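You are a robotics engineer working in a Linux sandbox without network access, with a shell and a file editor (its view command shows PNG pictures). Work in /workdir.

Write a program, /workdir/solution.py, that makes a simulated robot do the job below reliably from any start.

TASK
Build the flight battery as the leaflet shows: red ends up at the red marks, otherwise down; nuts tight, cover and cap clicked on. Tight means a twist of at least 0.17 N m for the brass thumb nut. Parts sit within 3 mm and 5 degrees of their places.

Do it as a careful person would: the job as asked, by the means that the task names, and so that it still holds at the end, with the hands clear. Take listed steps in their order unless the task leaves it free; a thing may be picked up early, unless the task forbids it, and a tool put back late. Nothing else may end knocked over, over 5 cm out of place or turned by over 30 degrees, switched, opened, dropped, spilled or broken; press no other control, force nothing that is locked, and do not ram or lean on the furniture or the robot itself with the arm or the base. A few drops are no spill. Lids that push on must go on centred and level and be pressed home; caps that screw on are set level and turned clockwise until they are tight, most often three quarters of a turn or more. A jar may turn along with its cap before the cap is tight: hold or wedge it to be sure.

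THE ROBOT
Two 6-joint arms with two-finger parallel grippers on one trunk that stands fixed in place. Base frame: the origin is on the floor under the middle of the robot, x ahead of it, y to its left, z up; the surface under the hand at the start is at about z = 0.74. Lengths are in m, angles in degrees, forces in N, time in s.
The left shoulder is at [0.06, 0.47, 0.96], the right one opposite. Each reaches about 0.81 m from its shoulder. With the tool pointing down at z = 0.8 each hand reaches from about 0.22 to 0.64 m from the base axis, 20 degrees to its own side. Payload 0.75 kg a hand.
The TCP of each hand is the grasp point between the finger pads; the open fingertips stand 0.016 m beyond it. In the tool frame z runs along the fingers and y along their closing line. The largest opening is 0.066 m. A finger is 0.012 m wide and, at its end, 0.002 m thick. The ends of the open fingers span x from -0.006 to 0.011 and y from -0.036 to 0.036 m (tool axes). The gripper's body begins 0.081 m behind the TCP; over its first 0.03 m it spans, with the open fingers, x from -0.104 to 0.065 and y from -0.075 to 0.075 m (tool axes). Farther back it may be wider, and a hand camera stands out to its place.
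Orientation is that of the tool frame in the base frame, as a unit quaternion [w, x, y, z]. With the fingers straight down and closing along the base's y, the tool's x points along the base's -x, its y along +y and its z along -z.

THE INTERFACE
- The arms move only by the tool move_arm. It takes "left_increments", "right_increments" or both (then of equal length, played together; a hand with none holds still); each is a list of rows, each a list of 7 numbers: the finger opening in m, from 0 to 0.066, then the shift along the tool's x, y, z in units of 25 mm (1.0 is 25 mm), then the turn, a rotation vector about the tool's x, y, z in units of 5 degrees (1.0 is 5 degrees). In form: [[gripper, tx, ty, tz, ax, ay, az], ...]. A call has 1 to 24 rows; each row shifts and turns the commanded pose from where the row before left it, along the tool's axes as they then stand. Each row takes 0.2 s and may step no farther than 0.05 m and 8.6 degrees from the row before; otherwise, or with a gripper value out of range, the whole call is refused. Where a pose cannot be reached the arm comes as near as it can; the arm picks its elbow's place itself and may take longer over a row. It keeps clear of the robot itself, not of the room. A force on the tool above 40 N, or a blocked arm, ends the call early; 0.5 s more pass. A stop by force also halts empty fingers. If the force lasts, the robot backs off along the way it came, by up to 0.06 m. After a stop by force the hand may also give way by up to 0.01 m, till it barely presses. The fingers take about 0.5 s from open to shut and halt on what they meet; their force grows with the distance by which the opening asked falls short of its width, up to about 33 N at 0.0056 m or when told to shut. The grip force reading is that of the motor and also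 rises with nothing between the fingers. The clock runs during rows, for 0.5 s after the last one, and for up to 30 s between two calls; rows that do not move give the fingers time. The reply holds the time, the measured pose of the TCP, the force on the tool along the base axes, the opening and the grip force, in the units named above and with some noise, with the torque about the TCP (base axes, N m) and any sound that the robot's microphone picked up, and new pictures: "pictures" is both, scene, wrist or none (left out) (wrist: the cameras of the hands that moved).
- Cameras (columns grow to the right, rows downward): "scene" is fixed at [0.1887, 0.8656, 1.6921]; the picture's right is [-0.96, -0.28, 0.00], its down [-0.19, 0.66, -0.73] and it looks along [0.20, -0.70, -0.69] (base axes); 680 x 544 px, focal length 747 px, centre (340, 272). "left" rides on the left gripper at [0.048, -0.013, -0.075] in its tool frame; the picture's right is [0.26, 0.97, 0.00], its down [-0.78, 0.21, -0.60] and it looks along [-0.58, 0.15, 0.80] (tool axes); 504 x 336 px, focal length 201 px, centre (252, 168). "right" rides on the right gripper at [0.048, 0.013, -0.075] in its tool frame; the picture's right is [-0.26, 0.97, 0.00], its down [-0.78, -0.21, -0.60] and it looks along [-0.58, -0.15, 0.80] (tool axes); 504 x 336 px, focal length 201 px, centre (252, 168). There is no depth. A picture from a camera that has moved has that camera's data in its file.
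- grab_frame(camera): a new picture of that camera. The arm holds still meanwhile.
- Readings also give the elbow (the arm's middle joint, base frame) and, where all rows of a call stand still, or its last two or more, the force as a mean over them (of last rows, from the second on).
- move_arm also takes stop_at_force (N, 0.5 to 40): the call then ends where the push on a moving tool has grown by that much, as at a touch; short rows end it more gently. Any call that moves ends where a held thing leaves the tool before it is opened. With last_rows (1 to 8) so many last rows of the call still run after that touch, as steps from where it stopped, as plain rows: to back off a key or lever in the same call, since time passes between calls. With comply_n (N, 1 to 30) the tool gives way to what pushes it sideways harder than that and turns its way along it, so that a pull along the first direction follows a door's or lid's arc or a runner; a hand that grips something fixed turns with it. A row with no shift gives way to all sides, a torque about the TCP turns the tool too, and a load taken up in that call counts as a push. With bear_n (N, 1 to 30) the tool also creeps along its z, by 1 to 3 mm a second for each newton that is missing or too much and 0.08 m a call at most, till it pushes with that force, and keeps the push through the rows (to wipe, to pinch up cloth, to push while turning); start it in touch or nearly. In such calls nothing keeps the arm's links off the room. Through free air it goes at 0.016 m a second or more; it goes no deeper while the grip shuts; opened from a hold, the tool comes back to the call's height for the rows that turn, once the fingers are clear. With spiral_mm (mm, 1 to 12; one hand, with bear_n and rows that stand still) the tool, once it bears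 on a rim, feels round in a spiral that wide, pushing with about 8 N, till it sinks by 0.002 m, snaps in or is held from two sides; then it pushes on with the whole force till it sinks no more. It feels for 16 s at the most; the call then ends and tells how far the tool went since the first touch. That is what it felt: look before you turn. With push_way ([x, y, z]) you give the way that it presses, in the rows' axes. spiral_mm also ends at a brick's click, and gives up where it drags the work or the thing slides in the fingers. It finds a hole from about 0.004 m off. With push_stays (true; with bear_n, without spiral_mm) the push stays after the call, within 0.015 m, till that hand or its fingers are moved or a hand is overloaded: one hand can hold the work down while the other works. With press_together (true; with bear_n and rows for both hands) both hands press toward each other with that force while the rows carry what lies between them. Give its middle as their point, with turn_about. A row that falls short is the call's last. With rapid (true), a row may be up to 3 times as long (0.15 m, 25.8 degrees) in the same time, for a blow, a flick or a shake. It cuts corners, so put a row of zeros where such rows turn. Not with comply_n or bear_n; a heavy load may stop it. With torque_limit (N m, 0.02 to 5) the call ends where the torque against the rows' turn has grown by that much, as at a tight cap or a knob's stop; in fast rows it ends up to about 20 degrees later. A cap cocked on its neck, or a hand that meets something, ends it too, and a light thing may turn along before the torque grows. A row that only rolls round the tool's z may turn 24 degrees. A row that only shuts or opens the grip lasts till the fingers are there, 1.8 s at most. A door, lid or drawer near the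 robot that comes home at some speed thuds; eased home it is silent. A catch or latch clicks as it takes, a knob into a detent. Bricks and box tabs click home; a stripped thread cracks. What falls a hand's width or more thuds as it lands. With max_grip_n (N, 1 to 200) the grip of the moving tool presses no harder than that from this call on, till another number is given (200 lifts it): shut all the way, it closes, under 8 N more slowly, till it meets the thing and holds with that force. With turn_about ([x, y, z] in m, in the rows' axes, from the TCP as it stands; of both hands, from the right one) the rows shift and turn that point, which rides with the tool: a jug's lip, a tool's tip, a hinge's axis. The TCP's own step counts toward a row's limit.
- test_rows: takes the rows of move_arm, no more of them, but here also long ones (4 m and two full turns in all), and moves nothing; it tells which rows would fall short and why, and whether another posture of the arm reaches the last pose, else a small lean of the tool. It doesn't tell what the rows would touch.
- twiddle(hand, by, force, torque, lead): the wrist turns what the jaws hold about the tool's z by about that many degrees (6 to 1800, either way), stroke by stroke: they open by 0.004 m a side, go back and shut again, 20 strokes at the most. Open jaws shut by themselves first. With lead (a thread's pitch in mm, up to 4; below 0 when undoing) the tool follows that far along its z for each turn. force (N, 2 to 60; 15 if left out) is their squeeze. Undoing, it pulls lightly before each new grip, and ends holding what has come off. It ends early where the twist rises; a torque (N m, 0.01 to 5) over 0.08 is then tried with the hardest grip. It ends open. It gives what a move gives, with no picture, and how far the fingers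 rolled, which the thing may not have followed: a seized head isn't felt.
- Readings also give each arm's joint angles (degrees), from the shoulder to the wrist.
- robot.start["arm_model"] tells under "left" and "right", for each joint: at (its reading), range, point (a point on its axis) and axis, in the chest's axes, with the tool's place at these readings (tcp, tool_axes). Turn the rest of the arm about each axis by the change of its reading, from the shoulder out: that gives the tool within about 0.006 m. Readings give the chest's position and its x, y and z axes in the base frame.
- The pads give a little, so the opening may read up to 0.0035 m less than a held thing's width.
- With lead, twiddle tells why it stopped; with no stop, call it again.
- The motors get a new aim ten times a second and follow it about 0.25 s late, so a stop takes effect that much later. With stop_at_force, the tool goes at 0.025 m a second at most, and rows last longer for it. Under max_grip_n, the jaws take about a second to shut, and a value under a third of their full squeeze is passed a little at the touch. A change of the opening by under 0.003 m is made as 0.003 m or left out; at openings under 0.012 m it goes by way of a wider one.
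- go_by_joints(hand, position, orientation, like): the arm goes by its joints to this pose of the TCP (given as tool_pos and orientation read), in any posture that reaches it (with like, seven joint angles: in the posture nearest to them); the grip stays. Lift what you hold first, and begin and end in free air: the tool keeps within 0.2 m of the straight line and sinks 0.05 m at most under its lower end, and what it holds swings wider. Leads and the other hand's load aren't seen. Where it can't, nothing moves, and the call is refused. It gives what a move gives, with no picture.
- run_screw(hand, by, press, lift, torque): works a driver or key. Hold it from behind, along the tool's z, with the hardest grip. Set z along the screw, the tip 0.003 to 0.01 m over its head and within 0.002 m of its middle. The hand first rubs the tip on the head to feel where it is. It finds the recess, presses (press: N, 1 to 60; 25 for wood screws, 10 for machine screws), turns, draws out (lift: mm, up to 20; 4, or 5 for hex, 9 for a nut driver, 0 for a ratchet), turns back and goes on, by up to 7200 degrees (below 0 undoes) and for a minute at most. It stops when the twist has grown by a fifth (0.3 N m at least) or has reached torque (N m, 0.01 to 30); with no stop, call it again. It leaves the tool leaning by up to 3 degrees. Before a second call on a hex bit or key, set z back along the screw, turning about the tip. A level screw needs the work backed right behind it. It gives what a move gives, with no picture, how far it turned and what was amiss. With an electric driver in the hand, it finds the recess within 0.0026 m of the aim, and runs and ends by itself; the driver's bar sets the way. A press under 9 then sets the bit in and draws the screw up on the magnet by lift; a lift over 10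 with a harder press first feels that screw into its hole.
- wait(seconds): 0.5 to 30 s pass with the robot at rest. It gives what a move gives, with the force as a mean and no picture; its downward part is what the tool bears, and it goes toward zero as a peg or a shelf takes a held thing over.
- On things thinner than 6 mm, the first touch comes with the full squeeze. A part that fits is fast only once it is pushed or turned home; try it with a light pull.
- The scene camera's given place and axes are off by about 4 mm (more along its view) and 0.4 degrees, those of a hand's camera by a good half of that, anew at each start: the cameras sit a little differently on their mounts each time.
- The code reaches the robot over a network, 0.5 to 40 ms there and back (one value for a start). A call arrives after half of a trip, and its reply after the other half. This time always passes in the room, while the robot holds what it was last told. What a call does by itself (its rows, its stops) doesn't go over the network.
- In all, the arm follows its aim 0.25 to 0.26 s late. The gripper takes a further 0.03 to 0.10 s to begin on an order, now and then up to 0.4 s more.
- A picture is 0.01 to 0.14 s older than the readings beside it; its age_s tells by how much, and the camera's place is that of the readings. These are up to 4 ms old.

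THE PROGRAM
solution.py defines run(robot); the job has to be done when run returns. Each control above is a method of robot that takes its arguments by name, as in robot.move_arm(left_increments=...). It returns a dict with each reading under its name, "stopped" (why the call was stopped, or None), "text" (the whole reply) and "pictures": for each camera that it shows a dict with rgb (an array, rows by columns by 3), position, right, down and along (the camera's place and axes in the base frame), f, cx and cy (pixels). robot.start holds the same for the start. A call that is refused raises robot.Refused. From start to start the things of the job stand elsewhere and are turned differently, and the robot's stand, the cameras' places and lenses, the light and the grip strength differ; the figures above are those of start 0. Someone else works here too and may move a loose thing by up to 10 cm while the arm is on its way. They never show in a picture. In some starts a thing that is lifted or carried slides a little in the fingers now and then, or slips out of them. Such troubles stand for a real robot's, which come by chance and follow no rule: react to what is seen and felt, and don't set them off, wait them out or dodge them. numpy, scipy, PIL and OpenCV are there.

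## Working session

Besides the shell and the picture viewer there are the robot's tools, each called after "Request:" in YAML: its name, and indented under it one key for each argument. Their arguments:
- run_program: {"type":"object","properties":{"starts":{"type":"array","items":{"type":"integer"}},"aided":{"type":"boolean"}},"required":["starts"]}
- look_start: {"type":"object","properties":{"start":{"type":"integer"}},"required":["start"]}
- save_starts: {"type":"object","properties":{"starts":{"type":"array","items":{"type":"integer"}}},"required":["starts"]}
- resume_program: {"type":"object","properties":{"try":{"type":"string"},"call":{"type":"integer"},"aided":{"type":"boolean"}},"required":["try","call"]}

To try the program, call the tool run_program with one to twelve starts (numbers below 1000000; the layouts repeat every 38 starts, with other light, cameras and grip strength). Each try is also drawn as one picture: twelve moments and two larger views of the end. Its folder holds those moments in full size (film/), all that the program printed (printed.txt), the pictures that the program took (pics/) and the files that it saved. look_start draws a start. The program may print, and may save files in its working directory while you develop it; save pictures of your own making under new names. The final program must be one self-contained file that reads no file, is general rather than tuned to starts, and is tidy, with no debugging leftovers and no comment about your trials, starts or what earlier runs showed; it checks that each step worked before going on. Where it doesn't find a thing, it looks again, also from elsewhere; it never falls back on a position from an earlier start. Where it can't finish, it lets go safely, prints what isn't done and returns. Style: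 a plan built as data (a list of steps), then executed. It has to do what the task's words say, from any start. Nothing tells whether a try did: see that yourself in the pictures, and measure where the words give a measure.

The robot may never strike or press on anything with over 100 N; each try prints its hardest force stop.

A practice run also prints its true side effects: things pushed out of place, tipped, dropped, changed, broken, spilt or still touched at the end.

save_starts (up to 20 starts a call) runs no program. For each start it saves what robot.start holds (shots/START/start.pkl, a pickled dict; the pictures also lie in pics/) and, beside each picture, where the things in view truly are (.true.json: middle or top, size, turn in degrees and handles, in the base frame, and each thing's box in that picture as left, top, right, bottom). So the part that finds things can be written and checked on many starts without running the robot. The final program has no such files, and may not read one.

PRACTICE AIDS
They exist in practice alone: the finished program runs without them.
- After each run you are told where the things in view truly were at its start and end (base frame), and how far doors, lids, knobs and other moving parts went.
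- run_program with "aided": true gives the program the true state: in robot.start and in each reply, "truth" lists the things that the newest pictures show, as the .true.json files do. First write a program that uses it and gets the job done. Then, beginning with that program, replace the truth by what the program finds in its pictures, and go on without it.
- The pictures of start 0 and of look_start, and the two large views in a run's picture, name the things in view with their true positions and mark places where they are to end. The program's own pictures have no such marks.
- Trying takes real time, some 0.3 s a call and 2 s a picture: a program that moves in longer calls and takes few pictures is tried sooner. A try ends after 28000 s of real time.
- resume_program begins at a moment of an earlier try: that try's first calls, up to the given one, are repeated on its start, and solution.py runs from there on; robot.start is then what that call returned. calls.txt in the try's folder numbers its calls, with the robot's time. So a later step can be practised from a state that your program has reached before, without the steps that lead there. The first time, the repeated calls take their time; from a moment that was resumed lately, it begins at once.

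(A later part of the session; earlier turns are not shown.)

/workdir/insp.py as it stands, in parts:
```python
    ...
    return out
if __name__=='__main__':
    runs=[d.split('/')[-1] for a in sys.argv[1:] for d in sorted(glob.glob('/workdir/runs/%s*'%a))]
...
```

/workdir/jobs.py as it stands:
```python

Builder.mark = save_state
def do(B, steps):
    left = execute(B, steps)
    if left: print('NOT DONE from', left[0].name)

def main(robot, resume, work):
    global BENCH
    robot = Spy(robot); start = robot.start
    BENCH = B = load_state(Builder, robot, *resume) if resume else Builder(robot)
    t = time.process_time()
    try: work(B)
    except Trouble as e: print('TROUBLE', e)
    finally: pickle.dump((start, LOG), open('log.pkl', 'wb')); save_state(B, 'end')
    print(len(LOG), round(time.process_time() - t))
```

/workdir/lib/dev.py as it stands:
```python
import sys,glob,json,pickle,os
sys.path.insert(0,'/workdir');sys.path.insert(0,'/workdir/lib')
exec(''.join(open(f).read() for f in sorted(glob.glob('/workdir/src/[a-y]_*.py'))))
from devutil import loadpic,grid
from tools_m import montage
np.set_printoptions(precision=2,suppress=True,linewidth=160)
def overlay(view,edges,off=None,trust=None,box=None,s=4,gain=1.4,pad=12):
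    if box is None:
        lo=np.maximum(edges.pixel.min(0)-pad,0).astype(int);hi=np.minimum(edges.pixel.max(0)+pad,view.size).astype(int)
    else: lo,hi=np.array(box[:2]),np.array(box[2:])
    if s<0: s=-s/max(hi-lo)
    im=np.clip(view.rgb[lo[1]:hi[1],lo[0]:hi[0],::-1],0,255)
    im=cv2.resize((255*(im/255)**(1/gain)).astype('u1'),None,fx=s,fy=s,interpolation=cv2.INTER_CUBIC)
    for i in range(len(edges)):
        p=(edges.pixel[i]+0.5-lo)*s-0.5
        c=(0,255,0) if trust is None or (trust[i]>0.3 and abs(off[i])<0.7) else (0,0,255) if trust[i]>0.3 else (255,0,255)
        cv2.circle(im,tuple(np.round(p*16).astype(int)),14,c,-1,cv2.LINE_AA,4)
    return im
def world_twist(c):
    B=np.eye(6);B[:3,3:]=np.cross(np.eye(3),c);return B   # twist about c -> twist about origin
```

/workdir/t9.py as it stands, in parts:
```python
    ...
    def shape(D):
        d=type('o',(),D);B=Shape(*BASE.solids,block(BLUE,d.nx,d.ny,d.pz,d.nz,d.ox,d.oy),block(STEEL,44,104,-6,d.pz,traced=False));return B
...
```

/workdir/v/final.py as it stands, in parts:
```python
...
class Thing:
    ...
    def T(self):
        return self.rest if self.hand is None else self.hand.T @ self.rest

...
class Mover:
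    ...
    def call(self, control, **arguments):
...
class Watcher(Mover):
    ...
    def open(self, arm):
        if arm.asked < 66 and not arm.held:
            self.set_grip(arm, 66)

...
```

Request:
run_program:
  starts: [28,29,30,31,32,33,34,35,36,37]
  aided: false

```text
start 28: the program ran to its end; ended at 1604 s after 931 calls; force stops 0; side effects: none; picture: runs/051_start28/film.png
truly, at the start (base frame, m): round cell middle [0.4, 0.228, 0.781], turned 72.0 degrees; round cell middle [0.448, 0.212, 0.781], turned 72.0 degrees; round cell middle [0.384, 0.181, 0.781], turned 72.0 degrees; round cell middle [0.432, 0.165, 0.781], turned 72.0 degrees; round cell middle [0.369, 0.133, 0.781], turned 72.0 degrees; round cell middle [0.416, 0.117, 0.781], turned 72.0 degrees; round cell middle [0.353, 0.086, 0.781], turned 72.0 degrees; round cell middle [0.401, 0.07, 0.781], turned 72.0 degrees; link frame middle [0.644, 0.247, 0.748], turned -119.0 degrees; copper link middle [0.43, -0.119, 0.746], turned -113.0 degrees; copper link middle [0.408, -0.219, 0.746], turned -73.0 degrees; copper link middle [0.396, -0.277, 0.746], turned -102.0 degrees; copper link middle [0.438, -0.36, 0.746], turned -113.0 degrees; balance board middle [0.546, -0.258, 0.756], turned -84.0 degrees; brass thumb nut middle [0.524, -0.416, 0.747], turned -114.0 degrees; brass thumb nut middle [0.569, -0.38, 0.747], turned -86.0 degrees
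truly, at the end (base frame, m): battery cover middle [0.574, -0.031, 0.822], turned -90.0 degrees; connector cap middle [0.575, -0.031, 0.87], turned -109.0 degrees; cell holder middle [0.4, 0.149, 0.751], turned -108.0 degrees; thumb nut middle [0.47, -0.478, 0.749], turned -90.0 degrees; thumb nut middle [0.47, -0.535, 0.749], turned -90.0 degrees; thumb nut middle [0.528, -0.478, 0.749], turned -90.0 degrees; thumb nut middle [0.528, -0.535, 0.749], turned -90.0 degrees; stub aerial middle [0.59, -0.475, 0.761], turned -90.0 degrees; nose camera middle [0.586, -0.535, 0.752], turned -90.0 degrees; motor arm middle [0.47, -0.642, 0.754], turned -90.0 degrees; small battery middle [0.655, -0.505, 0.753], turned -90.0 degrees; scrap tray middle [0.655, 0.525, 0.754], turned -90.0 degrees; battery base middle [0.574, -0.031, 0.799], turned -90.0 degrees; motor arm middle [0.528, -0.642, 0.754], turned -90.0 degrees

start 29: the program ran to its end; ended at 1782 s after 1042 calls; force stops 1, the hardest at 40 N; side effects: none; picture: runs/051_start29/film.png
truly, at the start (base frame, m): round cell middle [0.448, 0.232, 0.781], turned 61.0 degrees; round cell middle [0.491, 0.208, 0.781], turned 61.0 degrees; round cell middle [0.423, 0.189, 0.781], turned 61.0 degrees; round cell middle [0.467, 0.164, 0.781], turned 61.0 degrees; round cell middle [0.399, 0.145, 0.781], turned 61.0 degrees; round cell middle [0.443, 0.121, 0.781], turned 61.0 degrees; round cell middle [0.375, 0.101, 0.781], turned 61.0 degrees; round cell middle [0.419, 0.077, 0.781], turned 61.0 degrees; link frame middle [0.573, 0.176, 0.748], turned -99.0 degrees; copper link middle [0.369, -0.057, 0.746], turned -128.0 degrees; copper link middle [0.384, -0.173, 0.746], turned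 -76.0 degrees; copper link middle [0.403, -0.301, 0.746], turned -98.0 degrees; copper link middle [0.451, -0.341, 0.746], turned -72.0 degrees; balance board middle [0.547, -0.229, 0.756], turned -90.0 degrees; brass thumb nut middle [0.549, -0.357, 0.747], turned -106.0 degrees; brass thumb nut middle [0.596, -0.371, 0.747], turned -75.0 degrees
truly, at the end (base frame, m): battery cover middle [0.574, -0.031, 0.822], turned -90.0 degrees; connector cap middle [0.574, -0.031, 0.87], turned 61.0 degrees; thumb nut middle [0.47, -0.478, 0.749], turned -90.0 degrees; cell holder middle [0.433, 0.155, 0.751], turned -119.0 degrees; thumb nut middle [0.528, -0.478, 0.749], turned -90.0 degrees; thumb nut middle [0.47, -0.535, 0.749], turned -90.0 degrees; thumb nut middle [0.528, -0.535, 0.749], turned -90.0 degrees; stub aerial middle [0.59, -0.475, 0.761], turned -90.0 degrees; nose camera middle [0.586, -0.535, 0.752], turned -90.0 degrees; motor arm middle [0.47, -0.642, 0.754], turned -90.0 degrees; small battery middle [0.655, -0.505, 0.753], turned -90.0 degrees; battery base middle [0.574, -0.031, 0.799], turned -90.0 degrees; motor arm middle [0.528, -0.642, 0.754], turned -90.0 degrees
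cell 2: stopped in row 3 (left hand): the force on the tool passed its limit at 40 N (the readings are from after the stop); the commanded pose is now the measured one
cell 7: no free way for the left hand
cell 7: no free way for the left hand
cell 7: no free way for the left hand
cell 7: no free way for the left hand
cell 7: no free way for the left hand

start 30: the program ran to its end; ended at 1753 s after 1040 calls; force stops 0; side effects: none; picture: runs/051_start30/film.png
truly, at the start (base frame, m): round cell middle [0.391, 0.289, 0.781], turned 94.0 degrees; round cell middle [0.441, 0.293, 0.781], turned 94.0 degrees; round cell middle [0.395, 0.239, 0.781], turned 94.0 degrees; round cell middle [0.444, 0.243, 0.781], turned 94.0 degrees; round cell middle [0.398, 0.189, 0.781], turned 94.0 degrees; round cell middle [0.448, 0.193, 0.781], turned 94.0 degrees; round cell middle [0.402, 0.14, 0.781], turned 94.0 degrees; round cell middle [0.451, 0.143, 0.781], turned 94.0 degrees; link frame middle [0.611, 0.254, 0.748], turned -96.0 degrees; copper link middle [0.379, -0.159, 0.746], turned -70.0 degrees; copper link middle [0.519, -0.214, 0.746], turned -113.0 degrees; copper link middle [0.438, -0.181, 0.746], turned -84.0 degrees; copper link middle [0.355, -0.279, 0.746], turned -110.0 degrees; balance board middle [0.591, -0.233, 0.756], turned -91.0 degrees; brass thumb nut middle [0.534, -0.415, 0.747], turned -53.0 degrees; brass thumb nut middle [0.588, -0.38, 0.747], turned -75.0 degrees
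truly, at the end (base frame, m): battery cover middle [0.575, -0.03, 0.822], turned -90.0 degrees; connector cap middle [0.575, -0.03, 0.869], turned -55.0 degrees; cell holder middle [0.421, 0.216, 0.751], turned -86.0 degrees; thumb nut middle [0.47, -0.478, 0.749], turned -90.0 degrees; thumb nut middle [0.528, -0.478, 0.749], turned -90.0 degrees; thumb nut middle [0.47, -0.535, 0.749], turned -90.0 degrees; thumb nut middle [0.528, -0.535, 0.749], turned -90.0 degrees; stub aerial middle [0.59, -0.475, 0.761], turned -90.0 degrees; nose camera middle [0.586, -0.535, 0.752], turned -90.0 degrees; motor arm middle [0.47, -0.642, 0.754], turned -90.0 degrees; small battery middle [0.655, -0.505, 0.753], turned -90.0 degrees; battery base middle [0.575, -0.03, 0.799], turned -90.0 degrees
cell 5: the cell, red up has turned in the fingers
left thumb nut: the nut slipped out of the fingers

start 31: the program ran to its end; ended at 1648 s after 950 calls; force stops 0; side effects: none; picture: runs/051_start31/film.png
truly, at the start (base frame, m): round cell middle [0.365, 0.228, 0.781], turned 117.0 degrees; round cell middle [0.41, 0.251, 0.781], turned 117.0 degrees; round cell middle [0.388, 0.184, 0.781], turned 117.0 degrees; round cell middle [0.433, 0.206, 0.781], turned 117.0 degrees; round cell middle [0.411, 0.139, 0.781], turned 117.0 degrees; round cell middle [0.455, 0.162, 0.781], turned 117.0 degrees; round cell middle [0.433, 0.095, 0.781], turned 117.0 degrees; round cell middle [0.478, 0.117, 0.781], turned 117.0 degrees; link frame middle [0.613, 0.182, 0.748], turned -96.0 degrees; copper link middle [0.387, -0.075, 0.746], turned -57.0 degrees; copper link middle [0.379, -0.219, 0.746], turned -118.0 degrees; copper link middle [0.477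, -0.198, 0.746], turned -76.0 degrees; copper link middle [0.426, -0.316, 0.746], turned -110.0 degrees; balance board middle [0.547, -0.238, 0.756], turned -91.0 degrees; brass thumb nut middle [0.545, -0.377, 0.747], turned -79.0 degrees; brass thumb nut middle [0.623, -0.366, 0.747], turned -99.0 degrees
truly, at the end (base frame, m): battery cover middle [0.575, -0.03, 0.822], turned -90.0 degrees; connector cap middle [0.576, -0.029, 0.87], turned -103.0 degrees; cell holder middle [0.422, 0.173, 0.751], turned -63.0 degrees; thumb nut middle [0.47, -0.478, 0.749], turned -90.0 degrees; thumb nut middle [0.528, -0.478, 0.749], turned -90.0 degrees; thumb nut middle [0.47, -0.535, 0.749], turned -90.0 degrees; thumb nut middle [0.528, -0.535, 0.749], turned -90.0 degrees; stub aerial middle [0.59, -0.475, 0.761], turned -90.0 degrees; nose camera middle [0.586, -0.535, 0.752], turned -90.0 degrees; motor arm middle [0.47, -0.642, 0.754], turned -90.0 degrees; small battery middle [0.655, -0.505, 0.753], turned -90.0 degrees; battery base middle [0.575, -0.03, 0.799], turned -90.0 degrees

start 32: the program ran to its end; ended at 1786 s after 984 calls; force stops 0; side effects: none; picture: runs/051_start32/film.png
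truly, at the start (base frame, m): round cell middle [0.446, 0.212, 0.781], turned 77.0 degrees; round cell middle [0.494, 0.201, 0.781], turned 77.0 degrees; round cell middle [0.434, 0.164, 0.781], turned 77.0 degrees; round cell middle [0.483, 0.152, 0.781], turned 77.0 degrees; round cell middle [0.423, 0.115, 0.781], turned 77.0 degrees; round cell middle [0.472, 0.104, 0.781], turned 77.0 degrees; round cell middle [0.412, 0.066, 0.781], turned 77.0 degrees; round cell middle [0.461, 0.055, 0.781], turned 77.0 degrees; link frame middle [0.659, 0.152, 0.748], turned -88.0 degrees; copper link middle [0.387, -0.083, 0.746], turned -98.0 degrees; copper link middle [0.431, -0.217, 0.746], turned -69.0 degrees; copper link middle [0.386, -0.286, 0.746], turned -117.0 degrees; copper link middle [0.546, -0.383, 0.746], turned -63.0 degrees; balance board middle [0.557, -0.255, 0.756], turned -83.0 degrees; brass thumb nut middle [0.473, -0.404, 0.747], turned -120.0 degrees; brass thumb nut middle [0.622, -0.356, 0.747], turned -101.0 degrees
truly, at the end (base frame, m): battery cover middle [0.575, -0.03, 0.822], turned -90.0 degrees; connector cap middle [0.575, -0.03, 0.87], turned -97.0 degrees; thumb nut middle [0.47, -0.478, 0.749], turned -90.0 degrees; cell holder middle [0.453, 0.134, 0.751], turned -103.0 degrees; thumb nut middle [0.528, -0.478, 0.749], turned -90.0 degrees; thumb nut middle [0.47, -0.535, 0.749], turned -90.0 degrees; thumb nut middle [0.528, -0.535, 0.749], turned -90.0 degrees; stub aerial middle [0.59, -0.475, 0.761], turned -90.0 degrees; nose camera middle [0.587, -0.535, 0.752], turned -90.0 degrees; motor arm middle [0.47, -0.641, 0.754], turned -90.0 degrees; small battery middle [0.655, -0.505, 0.753], turned -90.0 degrees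; battery base middle [0.575, -0.03, 0.799], turned -90.0 degrees
copper link 2: the link is not where it was

start 33: the program ran to its end; ended at 1621 s after 930 calls; force stops 0; side effects: none; picture: runs/051_start33/film.png
truly, at the start (base frame, m): round cell middle [0.396, 0.188, 0.781], turned 104.0 degrees; round cell middle [0.445, 0.2, 0.781], turned 104.0 degrees; round cell middle [0.408, 0.14, 0.781], turned 104.0 degrees; round cell middle [0.457, 0.152, 0.781], turned 104.0 degrees; round cell middle [0.42, 0.091, 0.781], turned 104.0 degrees; round cell middle [0.469, 0.103, 0.781], turned 104.0 degrees; round cell middle [0.432, 0.043, 0.781], turned 104.0 degrees; round cell middle [0.481, 0.055, 0.781], turned 104.0 degrees; link frame middle [0.592, 0.241, 0.748], turned -95.0 degrees; copper link middle [0.408, -0.094, 0.746], turned -110.0 degrees; copper link middle [0.365, -0.207, 0.746], turned -62.0 degrees; copper link middle [0.411, -0.273, 0.746], turned -65.0 degrees; copper link middle [0.443, -0.319, 0.746], turned -110.0 degrees; balance board middle [0.545, -0.235, 0.756], turned -94.0 degrees; brass thumb nut middle [0.475, -0.387, 0.747], turned -64.0 degrees; brass thumb nut middle [0.742, -0.381, 0.747], turned -53.0 degrees
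truly, at the end (base frame, m): battery cover middle [0.575, -0.03, 0.822], turned -91.0 degrees; connector cap middle [0.576, -0.03, 0.87], turned 9.0 degrees; thumb nut middle [0.47, -0.478, 0.749], turned -90.0 degrees; cell holder middle [0.438, 0.122, 0.751], turned -76.0 degrees; thumb nut middle [0.528, -0.478, 0.749], turned -90.0 degrees; thumb nut middle [0.47, -0.535, 0.749], turned -90.0 degrees; thumb nut middle [0.528, -0.535, 0.749], turned -90.0 degrees; stub aerial middle [0.59, -0.475, 0.761], turned -90.0 degrees; nose camera middle [0.586, -0.535, 0.752], turned -90.0 degrees; motor arm middle [0.47, -0.642, 0.754], turned -90.0 degrees; small battery middle [0.655, -0.505, 0.753], turned -90.0 degrees; battery base middle [0.575, -0.03, 0.799], turned -90.0 degrees; scrap tray middle [0.655, 0.525, 0.754], turned -90.0 degrees; motor arm middle [0.528, -0.642, 0.754], turned -90.0 degrees

start 34: the program ran to its end; ended at 1550 s after 928 calls; force stops 0; side effects: none; picture: runs/051_start34/film.png
truly, at the start (base frame, m): round cell middle [0.482, 0.297, 0.781], turned 104.0 degrees; round cell middle [0.531, 0.309, 0.781], turned 104.0 degrees; round cell middle [0.494, 0.248, 0.781], turned 104.0 degrees; round cell middle [0.543, 0.26, 0.781], turned 104.0 degrees; round cell middle [0.506, 0.2, 0.781], turned 104.0 degrees; round cell middle [0.555, 0.212, 0.781], turned 104.0 degrees; round cell middle [0.518, 0.151, 0.781], turned 104.0 degrees; round cell middle [0.567, 0.163, 0.781], turned 104.0 degrees; link frame middle [0.668, 0.141, 0.748], turned -94.0 degrees; copper link middle [0.37, -0.121, 0.746], turned -66.0 degrees; copper link middle [0.457, -0.159, 0.746], turned -100.0 degrees; copper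 link middle [0.348, -0.25, 0.746], turned -101.0 degrees; copper link middle [0.465, -0.373, 0.746], turned -91.0 degrees; balance board middle [0.564, -0.236, 0.756], turned -82.0 degrees; brass thumb nut middle [0.565, -0.35, 0.747], turned -84.0 degrees; brass thumb nut middle [0.594, -0.397, 0.747], turned -63.0 degrees
truly, at the end (base frame, m): battery cover middle [0.575, -0.031, 0.822], turned -90.0 degrees; connector cap middle [0.575, -0.03, 0.87], turned -101.0 degrees; thumb nut middle [0.47, -0.478, 0.749], turned -90.0 degrees; cell holder middle [0.525, 0.23, 0.751], turned -76.0 degrees; thumb nut middle [0.528, -0.478, 0.749], turned -90.0 degrees; thumb nut middle [0.47, -0.535, 0.749], turned -90.0 degrees; thumb nut middle [0.528, -0.535, 0.749], turned -90.0 degrees; stub aerial middle [0.59, -0.475, 0.761], turned -90.0 degrees; nose camera middle [0.586, -0.535, 0.752], turned -90.0 degrees; motor arm middle [0.47, -0.642, 0.754], turned -90.0 degrees; small battery middle [0.655, -0.505, 0.753], turned -90.0 degrees; battery base middle [0.575, -0.031, 0.799], turned -90.0 degrees; scrap tray middle [0.655, 0.525, 0.754], turned -90.0 degrees

start 35: the program ran to its end; ended at 1661 s after 945 calls; force stops 0; side effects: none; picture: runs/051_start35/film.png
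truly, at the start (base frame, m): round cell middle [0.424, 0.248, 0.781], turned 89.0 degrees; round cell middle [0.474, 0.247, 0.781], turned 89.0 degrees; round cell middle [0.423, 0.198, 0.781], turned 89.0 degrees; round cell middle [0.473, 0.197, 0.781], turned 89.0 degrees; round cell middle [0.422, 0.148, 0.781], turned 89.0 degrees; round cell middle [0.472, 0.147, 0.781], turned 89.0 degrees; round cell middle [0.421, 0.098, 0.781], turned 89.0 degrees; round cell middle [0.471, 0.097, 0.781], turned 89.0 degrees; link frame middle [0.602, 0.189, 0.748], turned -81.0 degrees; copper link middle [0.392, -0.064, 0.746], turned -58.0 degrees; copper link middle [0.421, -0.182, 0.746], turned -68.0 degrees; copper link middle [0.38, -0.284, 0.746], turned -74.0 degrees; copper link middle [0.494, -0.212, 0.746], turned -94.0 degrees; balance board middle [0.568, -0.256, 0.756], turned -97.0 degrees; brass thumb nut middle [0.463, -0.393, 0.747], turned -103.0 degrees; brass thumb nut middle [0.733, -0.382, 0.747], turned -99.0 degrees
truly, at the end (base frame, m): battery cover middle [0.575, -0.031, 0.822], turned -90.0 degrees; connector cap middle [0.575, -0.03, 0.87], turned 28.0 degrees; cell holder middle [0.447, 0.173, 0.751], turned -91.0 degrees; thumb nut middle [0.47, -0.478, 0.749], turned -90.0 degrees; thumb nut middle [0.528, -0.478, 0.749], turned -90.0 degrees; thumb nut middle [0.47, -0.535, 0.749], turned -90.0 degrees; thumb nut middle [0.528, -0.535, 0.749], turned -90.0 degrees; stub aerial middle [0.59, -0.475, 0.761], turned -90.0 degrees; nose camera middle [0.586, -0.535, 0.752], turned -90.0 degrees; motor arm middle [0.47, -0.642, 0.754], turned -90.0 degrees; small battery middle [0.655, -0.505, 0.753], turned -90.0 degrees; battery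 base middle [0.575, -0.031, 0.799], turned -90.0 degrees; scrap tray middle [0.655, 0.525, 0.754], turned -90.0 degrees
balance board: the board is not where it was
balance board: no free way for the right hand

start 36: the program ran to its end; ended at 1664 s after 946 calls; force stops 0; side effects: none; picture: runs/051_start36/film.png
truly, at the start (base frame, m): round cell middle [0.462, 0.295, 0.781], turned 104.0 degrees; round cell middle [0.511, 0.307, 0.781], turned 104.0 degrees; round cell middle [0.474, 0.246, 0.781], turned 104.0 degrees; round cell middle [0.522, 0.258, 0.781], turned 104.0 degrees; round cell middle [0.485, 0.198, 0.781], turned 104.0 degrees; round cell middle [0.534, 0.21, 0.781], turned 104.0 degrees; round cell middle [0.497, 0.149, 0.781], turned 104.0 degrees; round cell middle [0.546, 0.161, 0.781], turned 104.0 degrees; link frame middle [0.642, 0.176, 0.748], turned -99.0 degrees; copper link middle [0.477, -0.196, 0.746], turned -91.0 degrees; copper link middle [0.355, -0.143, 0.746], turned -73.0 degrees; copper link middle [0.427, -0.244, 0.746], turned -81.0 degrees; copper link middle [0.341, -0.202, 0.746], turned -90.0 degrees; balance board middle [0.56, -0.239, 0.756], turned -88.0 degrees; brass thumb nut middle [0.542, -0.394, 0.747], turned -72.0 degrees; brass thumb nut middle [0.604, -0.399, 0.747], turned -97.0 degrees
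truly, at the end (base frame, m): battery cover middle [0.574, -0.031, 0.822], turned -91.0 degrees; connector cap middle [0.575, -0.031, 0.87], turned -63.0 degrees; cell holder middle [0.504, 0.228, 0.751], turned -76.0 degrees; thumb nut middle [0.47, -0.478, 0.749], turned -90.0 degrees; thumb nut middle [0.528, -0.478, 0.749], turned -90.0 degrees; thumb nut middle [0.47, -0.535, 0.749], turned -90.0 degrees; thumb nut middle [0.528, -0.535, 0.749], turned -90.0 degrees; stub aerial middle [0.59, -0.475, 0.761], turned -90.0 degrees; nose camera middle [0.586, -0.535, 0.752], turned -90.0 degrees; motor arm middle [0.47, -0.642, 0.754], turned -90.0 degrees; small battery middle [0.655, -0.505, 0.753], turned -90.0 degrees; scrap tray middle [0.655, 0.525, 0.754], turned -90.0 degrees; battery base middle [0.574, -0.031, 0.799], turned -90.0 degrees

start 37: the program ran to its end; ended at 1743 s after 1003 calls; force stops 0; side effects: none; picture: runs/051_start37/film.png
truly, at the start (base frame, m): round cell middle [0.509, 0.266, 0.781], turned 60.0 degrees; round cell middle [0.552, 0.241, 0.781], turned 60.0 degrees; round cell middle [0.484, 0.223, 0.781], turned 60.0 degrees; round cell middle [0.527, 0.198, 0.781], turned 60.0 degrees; round cell middle [0.459, 0.18, 0.781], turned 60.0 degrees; round cell middle [0.502, 0.155, 0.781], turned 60.0 degrees; round cell middle [0.434, 0.136, 0.781], turned 60.0 degrees; round cell middle [0.477, 0.111, 0.781], turned 60.0 degrees; link frame middle [0.653, 0.211, 0.748], turned -94.0 degrees; copper link middle [0.384, -0.153, 0.746], turned -79.0 degrees; copper link middle [0.39, -0.229, 0.746], turned -102.0 degrees; copper link middle [0.452, -0.256, 0.746], turned -113.0 degrees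; copper link middle [0.414, -0.323, 0.746], turned -84.0 degrees; balance board middle [0.546, -0.24, 0.756], turned -96.0 degrees; brass thumb nut middle [0.534, -0.401, 0.747], turned -67.0 degrees; brass thumb nut middle [0.732, -0.295, 0.747], turned -61.0 degrees
truly, at the end (base frame, m): battery cover middle [0.575, -0.03, 0.822], turned -90.0 degrees; connector cap middle [0.575, -0.03, 0.87], turned -40.0 degrees; thumb nut middle [0.47, -0.478, 0.749], turned -90.0 degrees; cell holder middle [0.493, 0.189, 0.751], turned -120.0 degrees; thumb nut middle [0.528, -0.478, 0.749], turned -90.0 degrees; thumb nut middle [0.47, -0.535, 0.749], turned -90.0 degrees; thumb nut middle [0.528, -0.535, 0.749], turned -90.0 degrees; stub aerial middle [0.59, -0.475, 0.761], turned -90.0 degrees; nose camera middle [0.586, -0.535, 0.752], turned -90.0 degrees; motor arm middle [0.47, -0.642, 0.754], turned -90.0 degrees; small battery middle [0.655, -0.505, 0.753], turned -90.0 degrees; battery base middle [0.575, -0.03, 0.799], turned -90.0 degrees; scrap tray middle [0.655, 0.525, 0.754], turned -90.0 degrees
copper link 4: the link is not where it was
```

View /workdir/runs/051_start29/film.png

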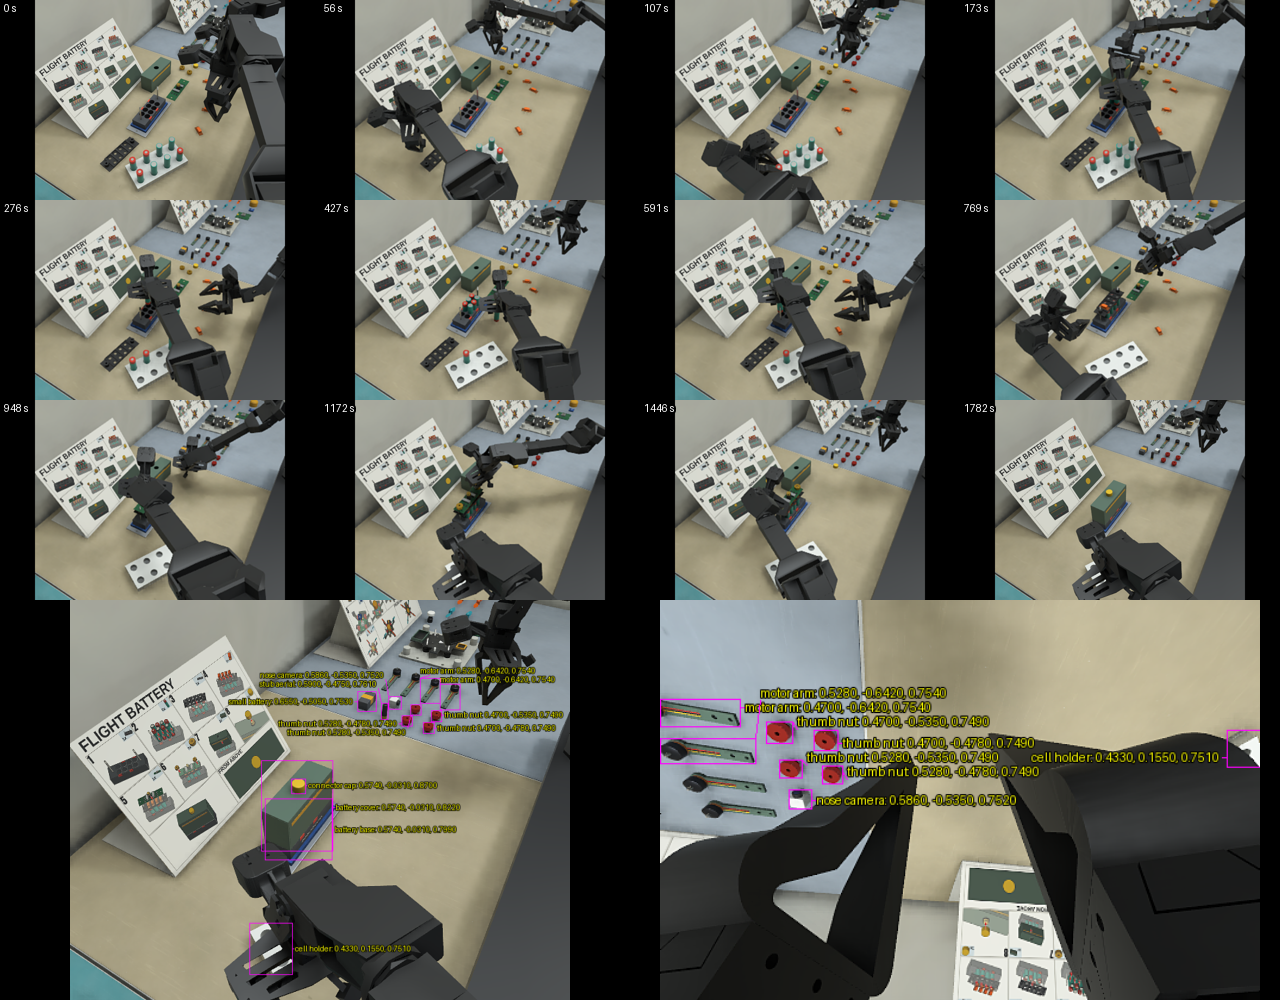

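```bash
cd /workdir; ls runs/051_start29; ls runs/051_start29/pics | wc -l; ls runs/051_start29/pics | head -20; head -5 runs/051_start29/calls.txt | cut -c1-300; grep -n -i "stop" runs/051_start29/calls.txt | cut -c1-250 | head; cat lib/pics.py
```

```text
calls.txt
film
film.png
pics
printed.txt
solution.py
518
000_left.json
000_left.png
000_right.json
000_right.png
000_scene.json
000_scene.png
006_right.json
006_right.png
012_left.json
012_left.png
018_right.json
018_right.png
022_left.json
022_left.png
025_right.json
025_right.png
028_right.json
028_right.png
031_left.json
031_left.png
1 0.8 s go_by_joints
2 5.6 s move_arm
3 6.3 s go_by_joints
4 9.0 s move_arm
5 9.0 s grab_frame
import sys
exec(open('/workdir/lib/dev.py').read())
run, first, cols, scale = sys.argv[1], int(sys.argv[2]), int(sys.argv[3]), float(sys.argv[4])
start, L = pickle.load(open(glob.glob('/workdir/runs/%s*/log.pkl' % (run if '_' in run else run + '_start'))[0], 'rb'))
ims = []
for n in sys.argv[5:]:
    n, *box = n.split(':')
    o = L[int(n) - first - 1]['o']
    for k, p in o['pictures'].items():
        im = np.array(p['rgb'])[..., ::-1]
        im = (255 * (im / 255) ** .75).astype('u1')
        if k != 'scene': im = im[::-1, ::-1]
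        if box: x0, y0, x1, y1 = map(int, box[0].split(',')); im = im[y0:y1, x0:x1]
        im = cv2.resize(im, None, fx=scale, fy=scale, interpolation=cv2.INTER_CUBIC)
        cv2.putText(im, n + k, (4, 14), 0, .5, (0, 255, 255)); ims.append(im)
montage(ims, cols, '/workdir/v/m.png')
```

```bash
cd /workdir; awk '{printf "%s:%s:%s  ", $1,$2,substr($4,1,4)} NR%12==0{print ""}' runs/051_start29/calls.txt | sed -n 1,36p; ls runs/051_start29/pics | grep png | tr '\n' ' ' | sed 's/.png//g' | cut -c1-2000; cat runs/051_start29/pics/012_left.json
```

```text
1:0.8:go_b  2:5.6:move  3:6.3:go_b  4:9.0:move  5:9.0:grab  6:16.5:move  7:19.6:move  8:22.5:move  9:22.6:grab  10:28.7:move  11:31.6:move  12:36.4:move  
13:36.4:grab  14:41.8:move  15:44.9:move  16:44.9:grab  17:49.4:move  18:49.4:grab  19:55.8:move  20:55.8:grab  21:61.2:move  22:61.2:grab  23:66.1:move  24:69.6:move  
25:73.5:move  26:77.0:move  27:77.0:grab  28:82.7:move  29:82.7:grab  30:87.6:move  31:87.6:grab  32:89.9:move  33:89.9:grab  34:91.4:move  35:95.3:move  36:95.3:grab  
37:96.5:move  38:96.5:grab  39:97.7:move  40:99.4:move  41:100.7:move  42:100.7:grab  43:101.9:move  44:103.6:move  45:106.9:move  46:110.0:move  47:113.8:move  48:117.3:move  
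49:121.0:move  50:124.5:move  51:124.5:grab  52:124.5:grab  53:126.2:move  54:126.2:grab  55:126.2:grab  56:128.4:move  57:129.5:move  58:131.6:move  59:131.6:grab  60:131.6:grab  
61:133.3:move  62:134.0:go_b  63:138.0:move  64:141.9:move  65:141.9:grab  66:143.1:move  67:143.1:grab  68:144.2:move  69:145.9:move  70:147.2:move  71:147.2:grab  72:148.4:move  
73:150.1:move  74:154.1:move  75:158.0:move  76:158.1:grab  77:158.1:grab  78:159.8:move  79:159.8:grab  80:159.8:grab  81:161.2:move  82:162.4:move  83:163.5:move  84:165.2:move  
85:168.9:move  86:172.6:move  87:176.3:move  88:178.0:move  89:178.0:grab  90:178.1:grab  91:179.7:move  92:179.7:grab  93:179.8:grab  94:181.2:move  95:182.4:move  96:183.5:move  
97:184.6:move  98:186.1:move  99:189.8:move  100:189.8:grab  101:189.8:grab  102:191.4:move  103:195.4:move  104:196.1:go_b  105:199.7:move  106:201.0:move  107:202.3:move  108:203.6:move  
109:204.7:move  110:206.6:move  111:207.9:move  112:212.7:move  113:217.2:move  114:217.2:grab  115:218.4:move  116:218.4:grab  117:219.6:move  118:220.7:move  119:221.8:move  120:223.5:move  
121:224.8:move  122:224.8:grab  123:225.9:move  124:227.7:move  125:232.7:move  126:237.6:move  127:237.7:grab  128:237.7:grab  129:239.3:move  130:239.3:grab  131:239.3:grab  132:241.6:move  
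133:242.7:move  134:243.8:move  135:245.7:move  136:245.7:grab  137:245.8:grab  138:247.4:move  139:248.2:go_b  140:252.9:move  141:252.9:grab  142:254.1:move  143:254.1:grab  144:256.1:move  
145:257.2:move  146:257.2:grab  147:258.4:move  148:260.1:move  149:263.4:move  150:266.7:move  151:271.9:move  152:276.0:move  153:276.0:grab  154:276.0:grab  155:277.6:move  156:277.6:grab  
157:277.7:grab  158:279.1:move  159:280.6:move  160:284.3:move  161:284.3:grab  162:284.3:grab  163:286.0:move  164:287.1:move  165:289.0:move  166:289.0:grab  167:289.0:grab  168:290.7:move  
169:294.9:move  170:298.8:move  171:298.8:grab  172:300.0:move  173:300.0:grab  174:301.1:move  175:302.6:move  176:303.8:move  177:304.9:move  178:304.9:grab  179:306.0:move  180:307.7:move  
181:308.5:go_b  182:313.1:move  183:317.5:move  184:322.3:move  185:326.6:move  186:326.6:grab  187:326.6:grab  188:328.4:move  189:328.4:grab  190:328.4:grab  191:330.0:move  192:331.7:move  
193:335.4:move  194:335.4:grab  195:335.4:grab  196:337.0:move  197:338.9:move  198:338.9:grab  199:338.9:grab  200:340.5:move  201:344.7:move  202:348.8:move  203:348.8:grab  204:350.0:move  
205:350.0:grab  206:351.1:move  207:352.2:move  208:354.0:move  209:355.1:move  210:355.1:grab  211:356.2:move  212:357.9:move  213:362.7:move  214:367.4:move  215:367.5:grab  216:367.5:grab  
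217:369.3:move  218:369.3:grab  219:369.3:grab  220:371.6:move  221:372.8:move  222:373.9:move  223:375.8:move  224:375.8:grab  225:375.8:grab  226:377.5:move  227:378.2:go_b  228:383.2:move  
229:383.2:grab  230:384.4:move  231:384.4:grab  232:385.5:move  233:387.1:move  234:388.4:move  235:388.4:grab  236:389.5:move  237:391.2:move  238:394.6:move  239:397.7:move  240:400.7:move  
241:400.7:grab  242:400.7:grab  243:402.5:move  244:402.6:grab  245:402.6:grab  246:404.2:move  247:405.3:move  248:406.4:move  249:407.9:move  250:409.2:move  251:410.3:move  252:412.2:move  
253:412.2:grab  254:412.3:grab  255:414.0:move  256:419.1:move  257:421.5:move  258:421.5:grab  259:422.8:move  260:422.8:grab  261:424.1:move  262:425.2:move  263:426.7:move  264:427.8:move  
265:427.8:grab  266:429.0:move  267:430.7:move  268:431.4:go_b  269:438.0:move  270:440.7:move  271:442.1:move  272:443.4:move  273:444.7:move  274:445.8:move  275:446.9:move  276:448.8:move  
277:449.9:move  278:452.6:move  279:452.6:grab  280:454.1:move  281:454.1:grab  282:455.4:move  283:457.3:move  284:458.6:move  285:458.6:grab  286:459.8:move  287:461.5:move  288:467.5:move  
289:470.2:move  290:471.5:move  291:472.8:move  292:474.1:move  293:475.4:move  294:476.6:move  295:477.7:move  296:479.6:move  297:480.9:move  298:481.6:go_b  299:483.9:move  300:483.9:grab  
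301:485.4:move  302:485.4:grab  303:486.6:move  304:488.5:move  305:489.8:move  306:489.9:grab  307:491.0:move  308:492.8:move  309:498.8:move  310:501.5:move  311:503.0:move  312:504.3:move  
313:505.6:move  314:506.7:move  315:507.9:move  316:509.8:move  317:511.0:move  318:513.8:move  319:513.8:grab  320:515.0:move  321:515.0:grab  322:516.3:move  323:517.4:move  324:519.3:move  
325:520.6:move  326:520.6:grab  327:521.8:move  328:523.5:move  329:524.3:go_b  330:530.8:move  331:533.7:move  332:535.1:move  333:536.5:move  334:537.6:move  335:538.7:move  336:540.6:move  
337:541.7:move  338:544.0:move  339:544.0:grab  340:545.3:move  341:545.3:grab  342:547.1:move  343:548.5:move  344:548.5:grab  345:549.6:move  346:551.4:move  347:557.3:move  348:560.0:move  
349:561.3:move  350:562.6:move  351:564.0:move  352:565.1:move  353:566.0:move  354:567.9:move  355:569.2:move  356:569.9:go_b  357:572.6:move  358:572.6:grab  359:573.9:move  360:573.9:grab  
361:575.2:move  362:577.1:move  363:578.4:move  364:578.4:grab  365:579.6:move  366:581.3:move  367:585.5:move  368:590.6:move  369:590.7:grab  370:590.7:grab  371:592.4:move  372:592.4:grab  
373:592.4:grab  374:594.5:move  375:598.2:move  376:598.3:grab  377:598.3:grab  378:599.8:move  379:600.9:move  380:602.9:move  381:602.9:grab  382:602.9:grab  383:604.5:move  384:608.3:move  
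385:611.8:move  386:611.8:grab  387:613.1:move  388:613.2:grab  389:614.3:move  390:615.4:move  391:617.1:move  392:618.2:move  393:619.4:move  394:619.4:grab  395:620.5:move  396:622.2:move  
397:623.0:go_b  398:626.7:move  399:630.2:move  400:632.3:move  401:632.3:grab  402:632.3:grab  403:634.0:move  404:634.0:grab  405:634.0:grab  406:635.6:move  407:636.7:move  408:638.4:move  
409:642.1:move  410:645.8:move  411:649.5:move  412:651.0:move  413:651.0:grab  414:651.1:grab  415:652.7:move  416:654.6:move  417:655.9:move  418:657.0:move  419:658.9:move  420:659.0:grab  
421:659.0:grab  422:660.8:move  423:664.2:move  424:667.5:move  425:667.5:grab  426:668.8:move  427:668.8:grab  428:670.1:move  429:672.0:move  430:673.1:move  431:673.1:grab  432:674.4:move  
000_left 000_right 000_scene 006_right 012_left 018_right 022_left 025_right 028_right 031_left 038_right 041_right 043_left 046_left 050_left 052_left 057_left 069_left 070_right 072_left 073_right 078_left 079_right 085_left 087_left 092_left 098_left 099_right 1014_right 1018_right 101_left 1020_right 1025_right 102_right 1032_right 1033_left 1035_right 1036_left 1042_right 1043_left 1055_left 1056_right 1068_left 1069_right 1073_right 1075_right 1079_right 1086_right 1087_left 1089_right 1090_left 1102_left 1103_right 113_left 114_right 116_left 117_right 125_left 126_right 141_left 144_left 150_left 156_left 157_right 159_left 160_right 166_left 167_right 171_left 173_left 176_left 185_left 186_right 188_left 189_right 193_left 194_right 198_left 199_right 204_left 206_left 211_left 221_left 222_right 224_left 225_right 229_left 230_right 233_left 234_right 239_left 241_left 246_left 252_left 253_right 255_left 256_right 261_left 262_right 267_left 269_left 273_left 279_left 280_right 282_left 283_right 292_left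 293_right 297_left 299_left 305_left 320_left 322_left 326_left 342_left 344_left 348_left 362_left 364_left 369_left 383_left 385_left 388_left 403_left 405_left 409_left 415_left 416_right 418_left 419_right 422_left 423_right 427_left 428_right 432_left 434_left 440_left 448_left 449_right 451_left 452_right 460_left 461_right 468_left 469_right 473_left 475_left 479_left 485_left 486_right 488_left 489_right 493_left 494_right 501_left 502_right 506_right 508_right 513_right 524_right 525_left 527_right 528_left 532_right 533_left 536_left 537_right 542_right 544_right 548_right 555_right 556_left 558_right 559_left 562_right 563_left 566_left 567_right 571_right 573_right 577_right 581_right 582_left 584_right 585_left 587_right 588_left 591_left 592_right 597_right 599_right 604_right 608_right 609_left 617_right 619_right 623_right 629_right 630_left 632_right 633_left 635_right 636_left 639_left 640_right 645_right 647_right 651_right 657_right 
{"position": [0.4255, 0.0705, 0.973], "right": [0.4915, 0.8662, -0.0896], "down": [0.5207, -0.2098, 0.8276], "along": [0.6981, -0.4534, -0.5542], "f": 201.2, "cx": 252.0, "cy": 168.0, "age_s": 0.142}
```

```bash
cd /workdir; cat > upics.py <<'EOF'
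"""Montage of an unaided try's own pictures, by call number: upics.py RUN cols scale call[:x0,y0,x1,y1]..."""
import sys,glob,os,cv2,numpy as np
def table(run):
    grabs=[int(l.split()[0]) for l in open(f'runs/{run}/calls.txt') if 'grab_frame' in l]
    pics=sorted((p for p in glob.glob(f'runs/{run}/pics/*.png') if not os.path.basename(p).startswith('000')),key=lambda p:int(os.path.basename(p).split('_')[0]))
    return dict(zip(grabs,pics)),len(grabs),len(pics)
def load(p,box=None,scale=1,label=''):
    im=cv2.imread(p); im=(255*(im/255)**.75).astype('u1')[::-1,::-1]
    if box: x0,y0,x1,y1=box; im=im[y0:y1,x0:x1]
    im=cv2.resize(im,None,fx=scale,fy=scale,interpolation=cv2.INTER_CUBIC); cv2.putText(im,label,(4,14),0,.5,(0,255,255)); return im
def sheet(ims,cols,out='v/m.png'):
    h=max(i.shape[0] for i in ims); w=max(i.shape[1] for i in ims)
    S=np.zeros((h*((len(ims)+cols-1)//cols),w*cols,3),'u1')
    for k,i in enumerate(ims): S[k//cols*h:k//cols*h+i.shape[0],k%cols*w:k%cols*w+i.shape[1]]=i
    cv2.imwrite(out,S)
if __name__=='__main__':
    run,cols,scale=sys.argv[1],int(sys.argv[2]),float(sys.argv[3]); T,a,b=table(run); print(a,b)
    ims=[]
    for n in sys.argv[4:]:
        n,*box=n.split(':'); p=T[int(n)]
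        ims.append(load(p,list(map(int,box[0].split(','))) if box else None,scale,n+os.path.basename(p).split('_')[1][:-4]))
    sheet(ims,cols)
EOF
python3 upics.py 051_start29 3 1 76 79 80 89 92 93 100 101 114
```

```text
256 256
```

View /workdir/v/m.png

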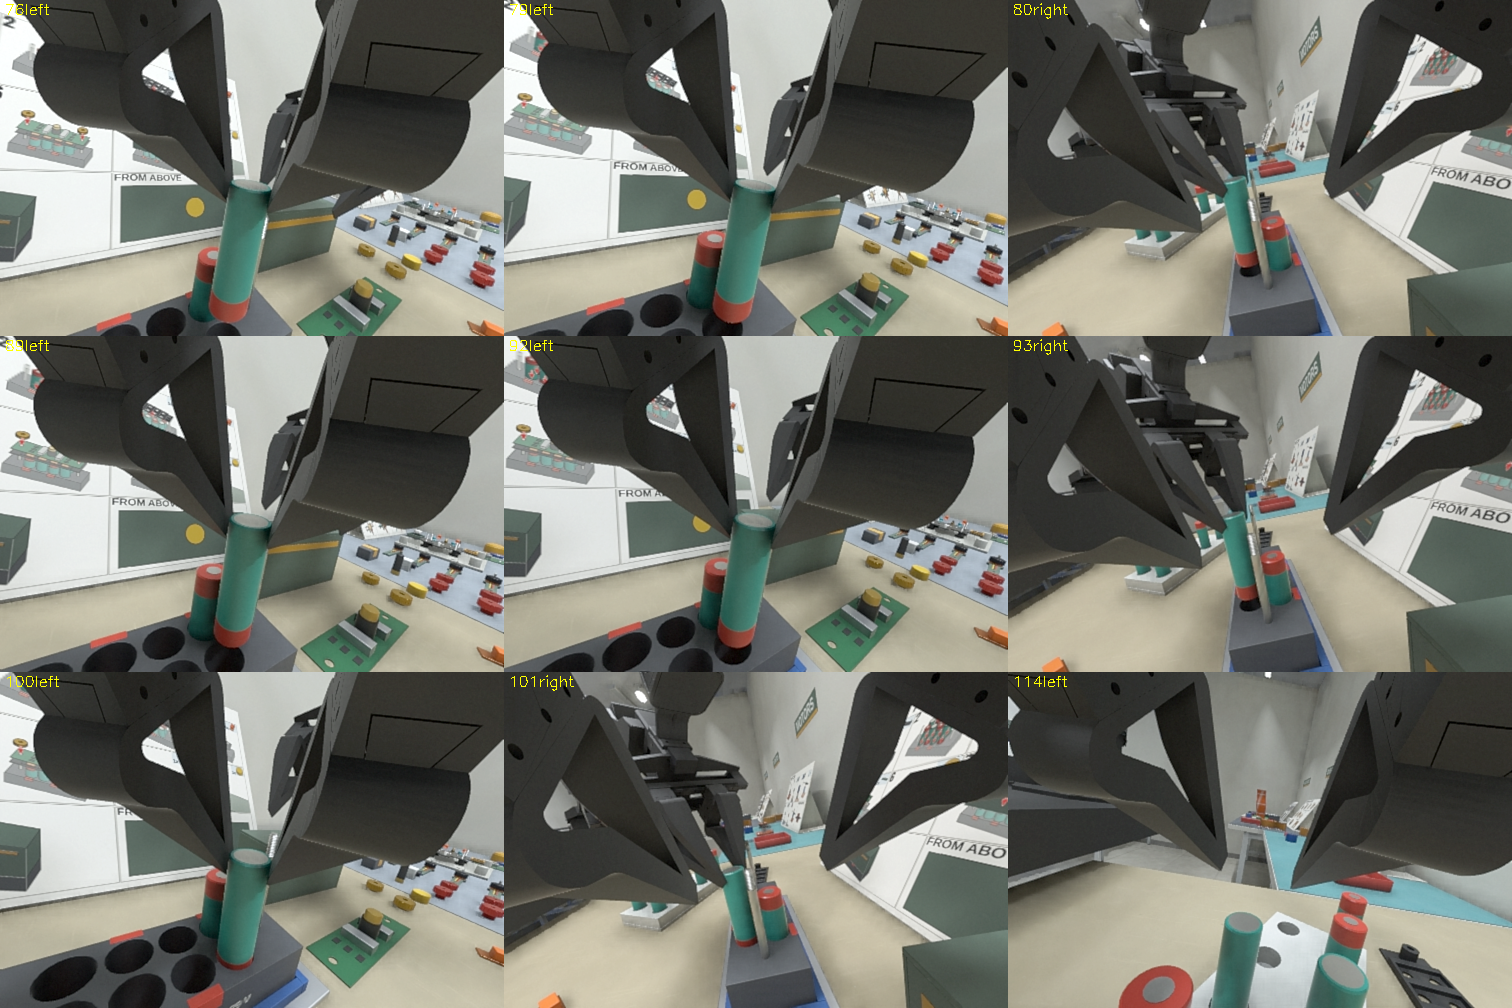

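```bash
cd /workdir; cp -r src src_051; ./build.sh full.py; wc -l solution.py; cat build.sh; cat full.py | head -40
```

```text
2059 solution.py
#!/bin/sh
cd /workdir; cat src/[a-y]_*.py dev_head.py jobs.py $1 > solution.py; python3 -m py_compile solution.py
def run(robot): main(robot, None, lambda B: do(B, PLAN))
```

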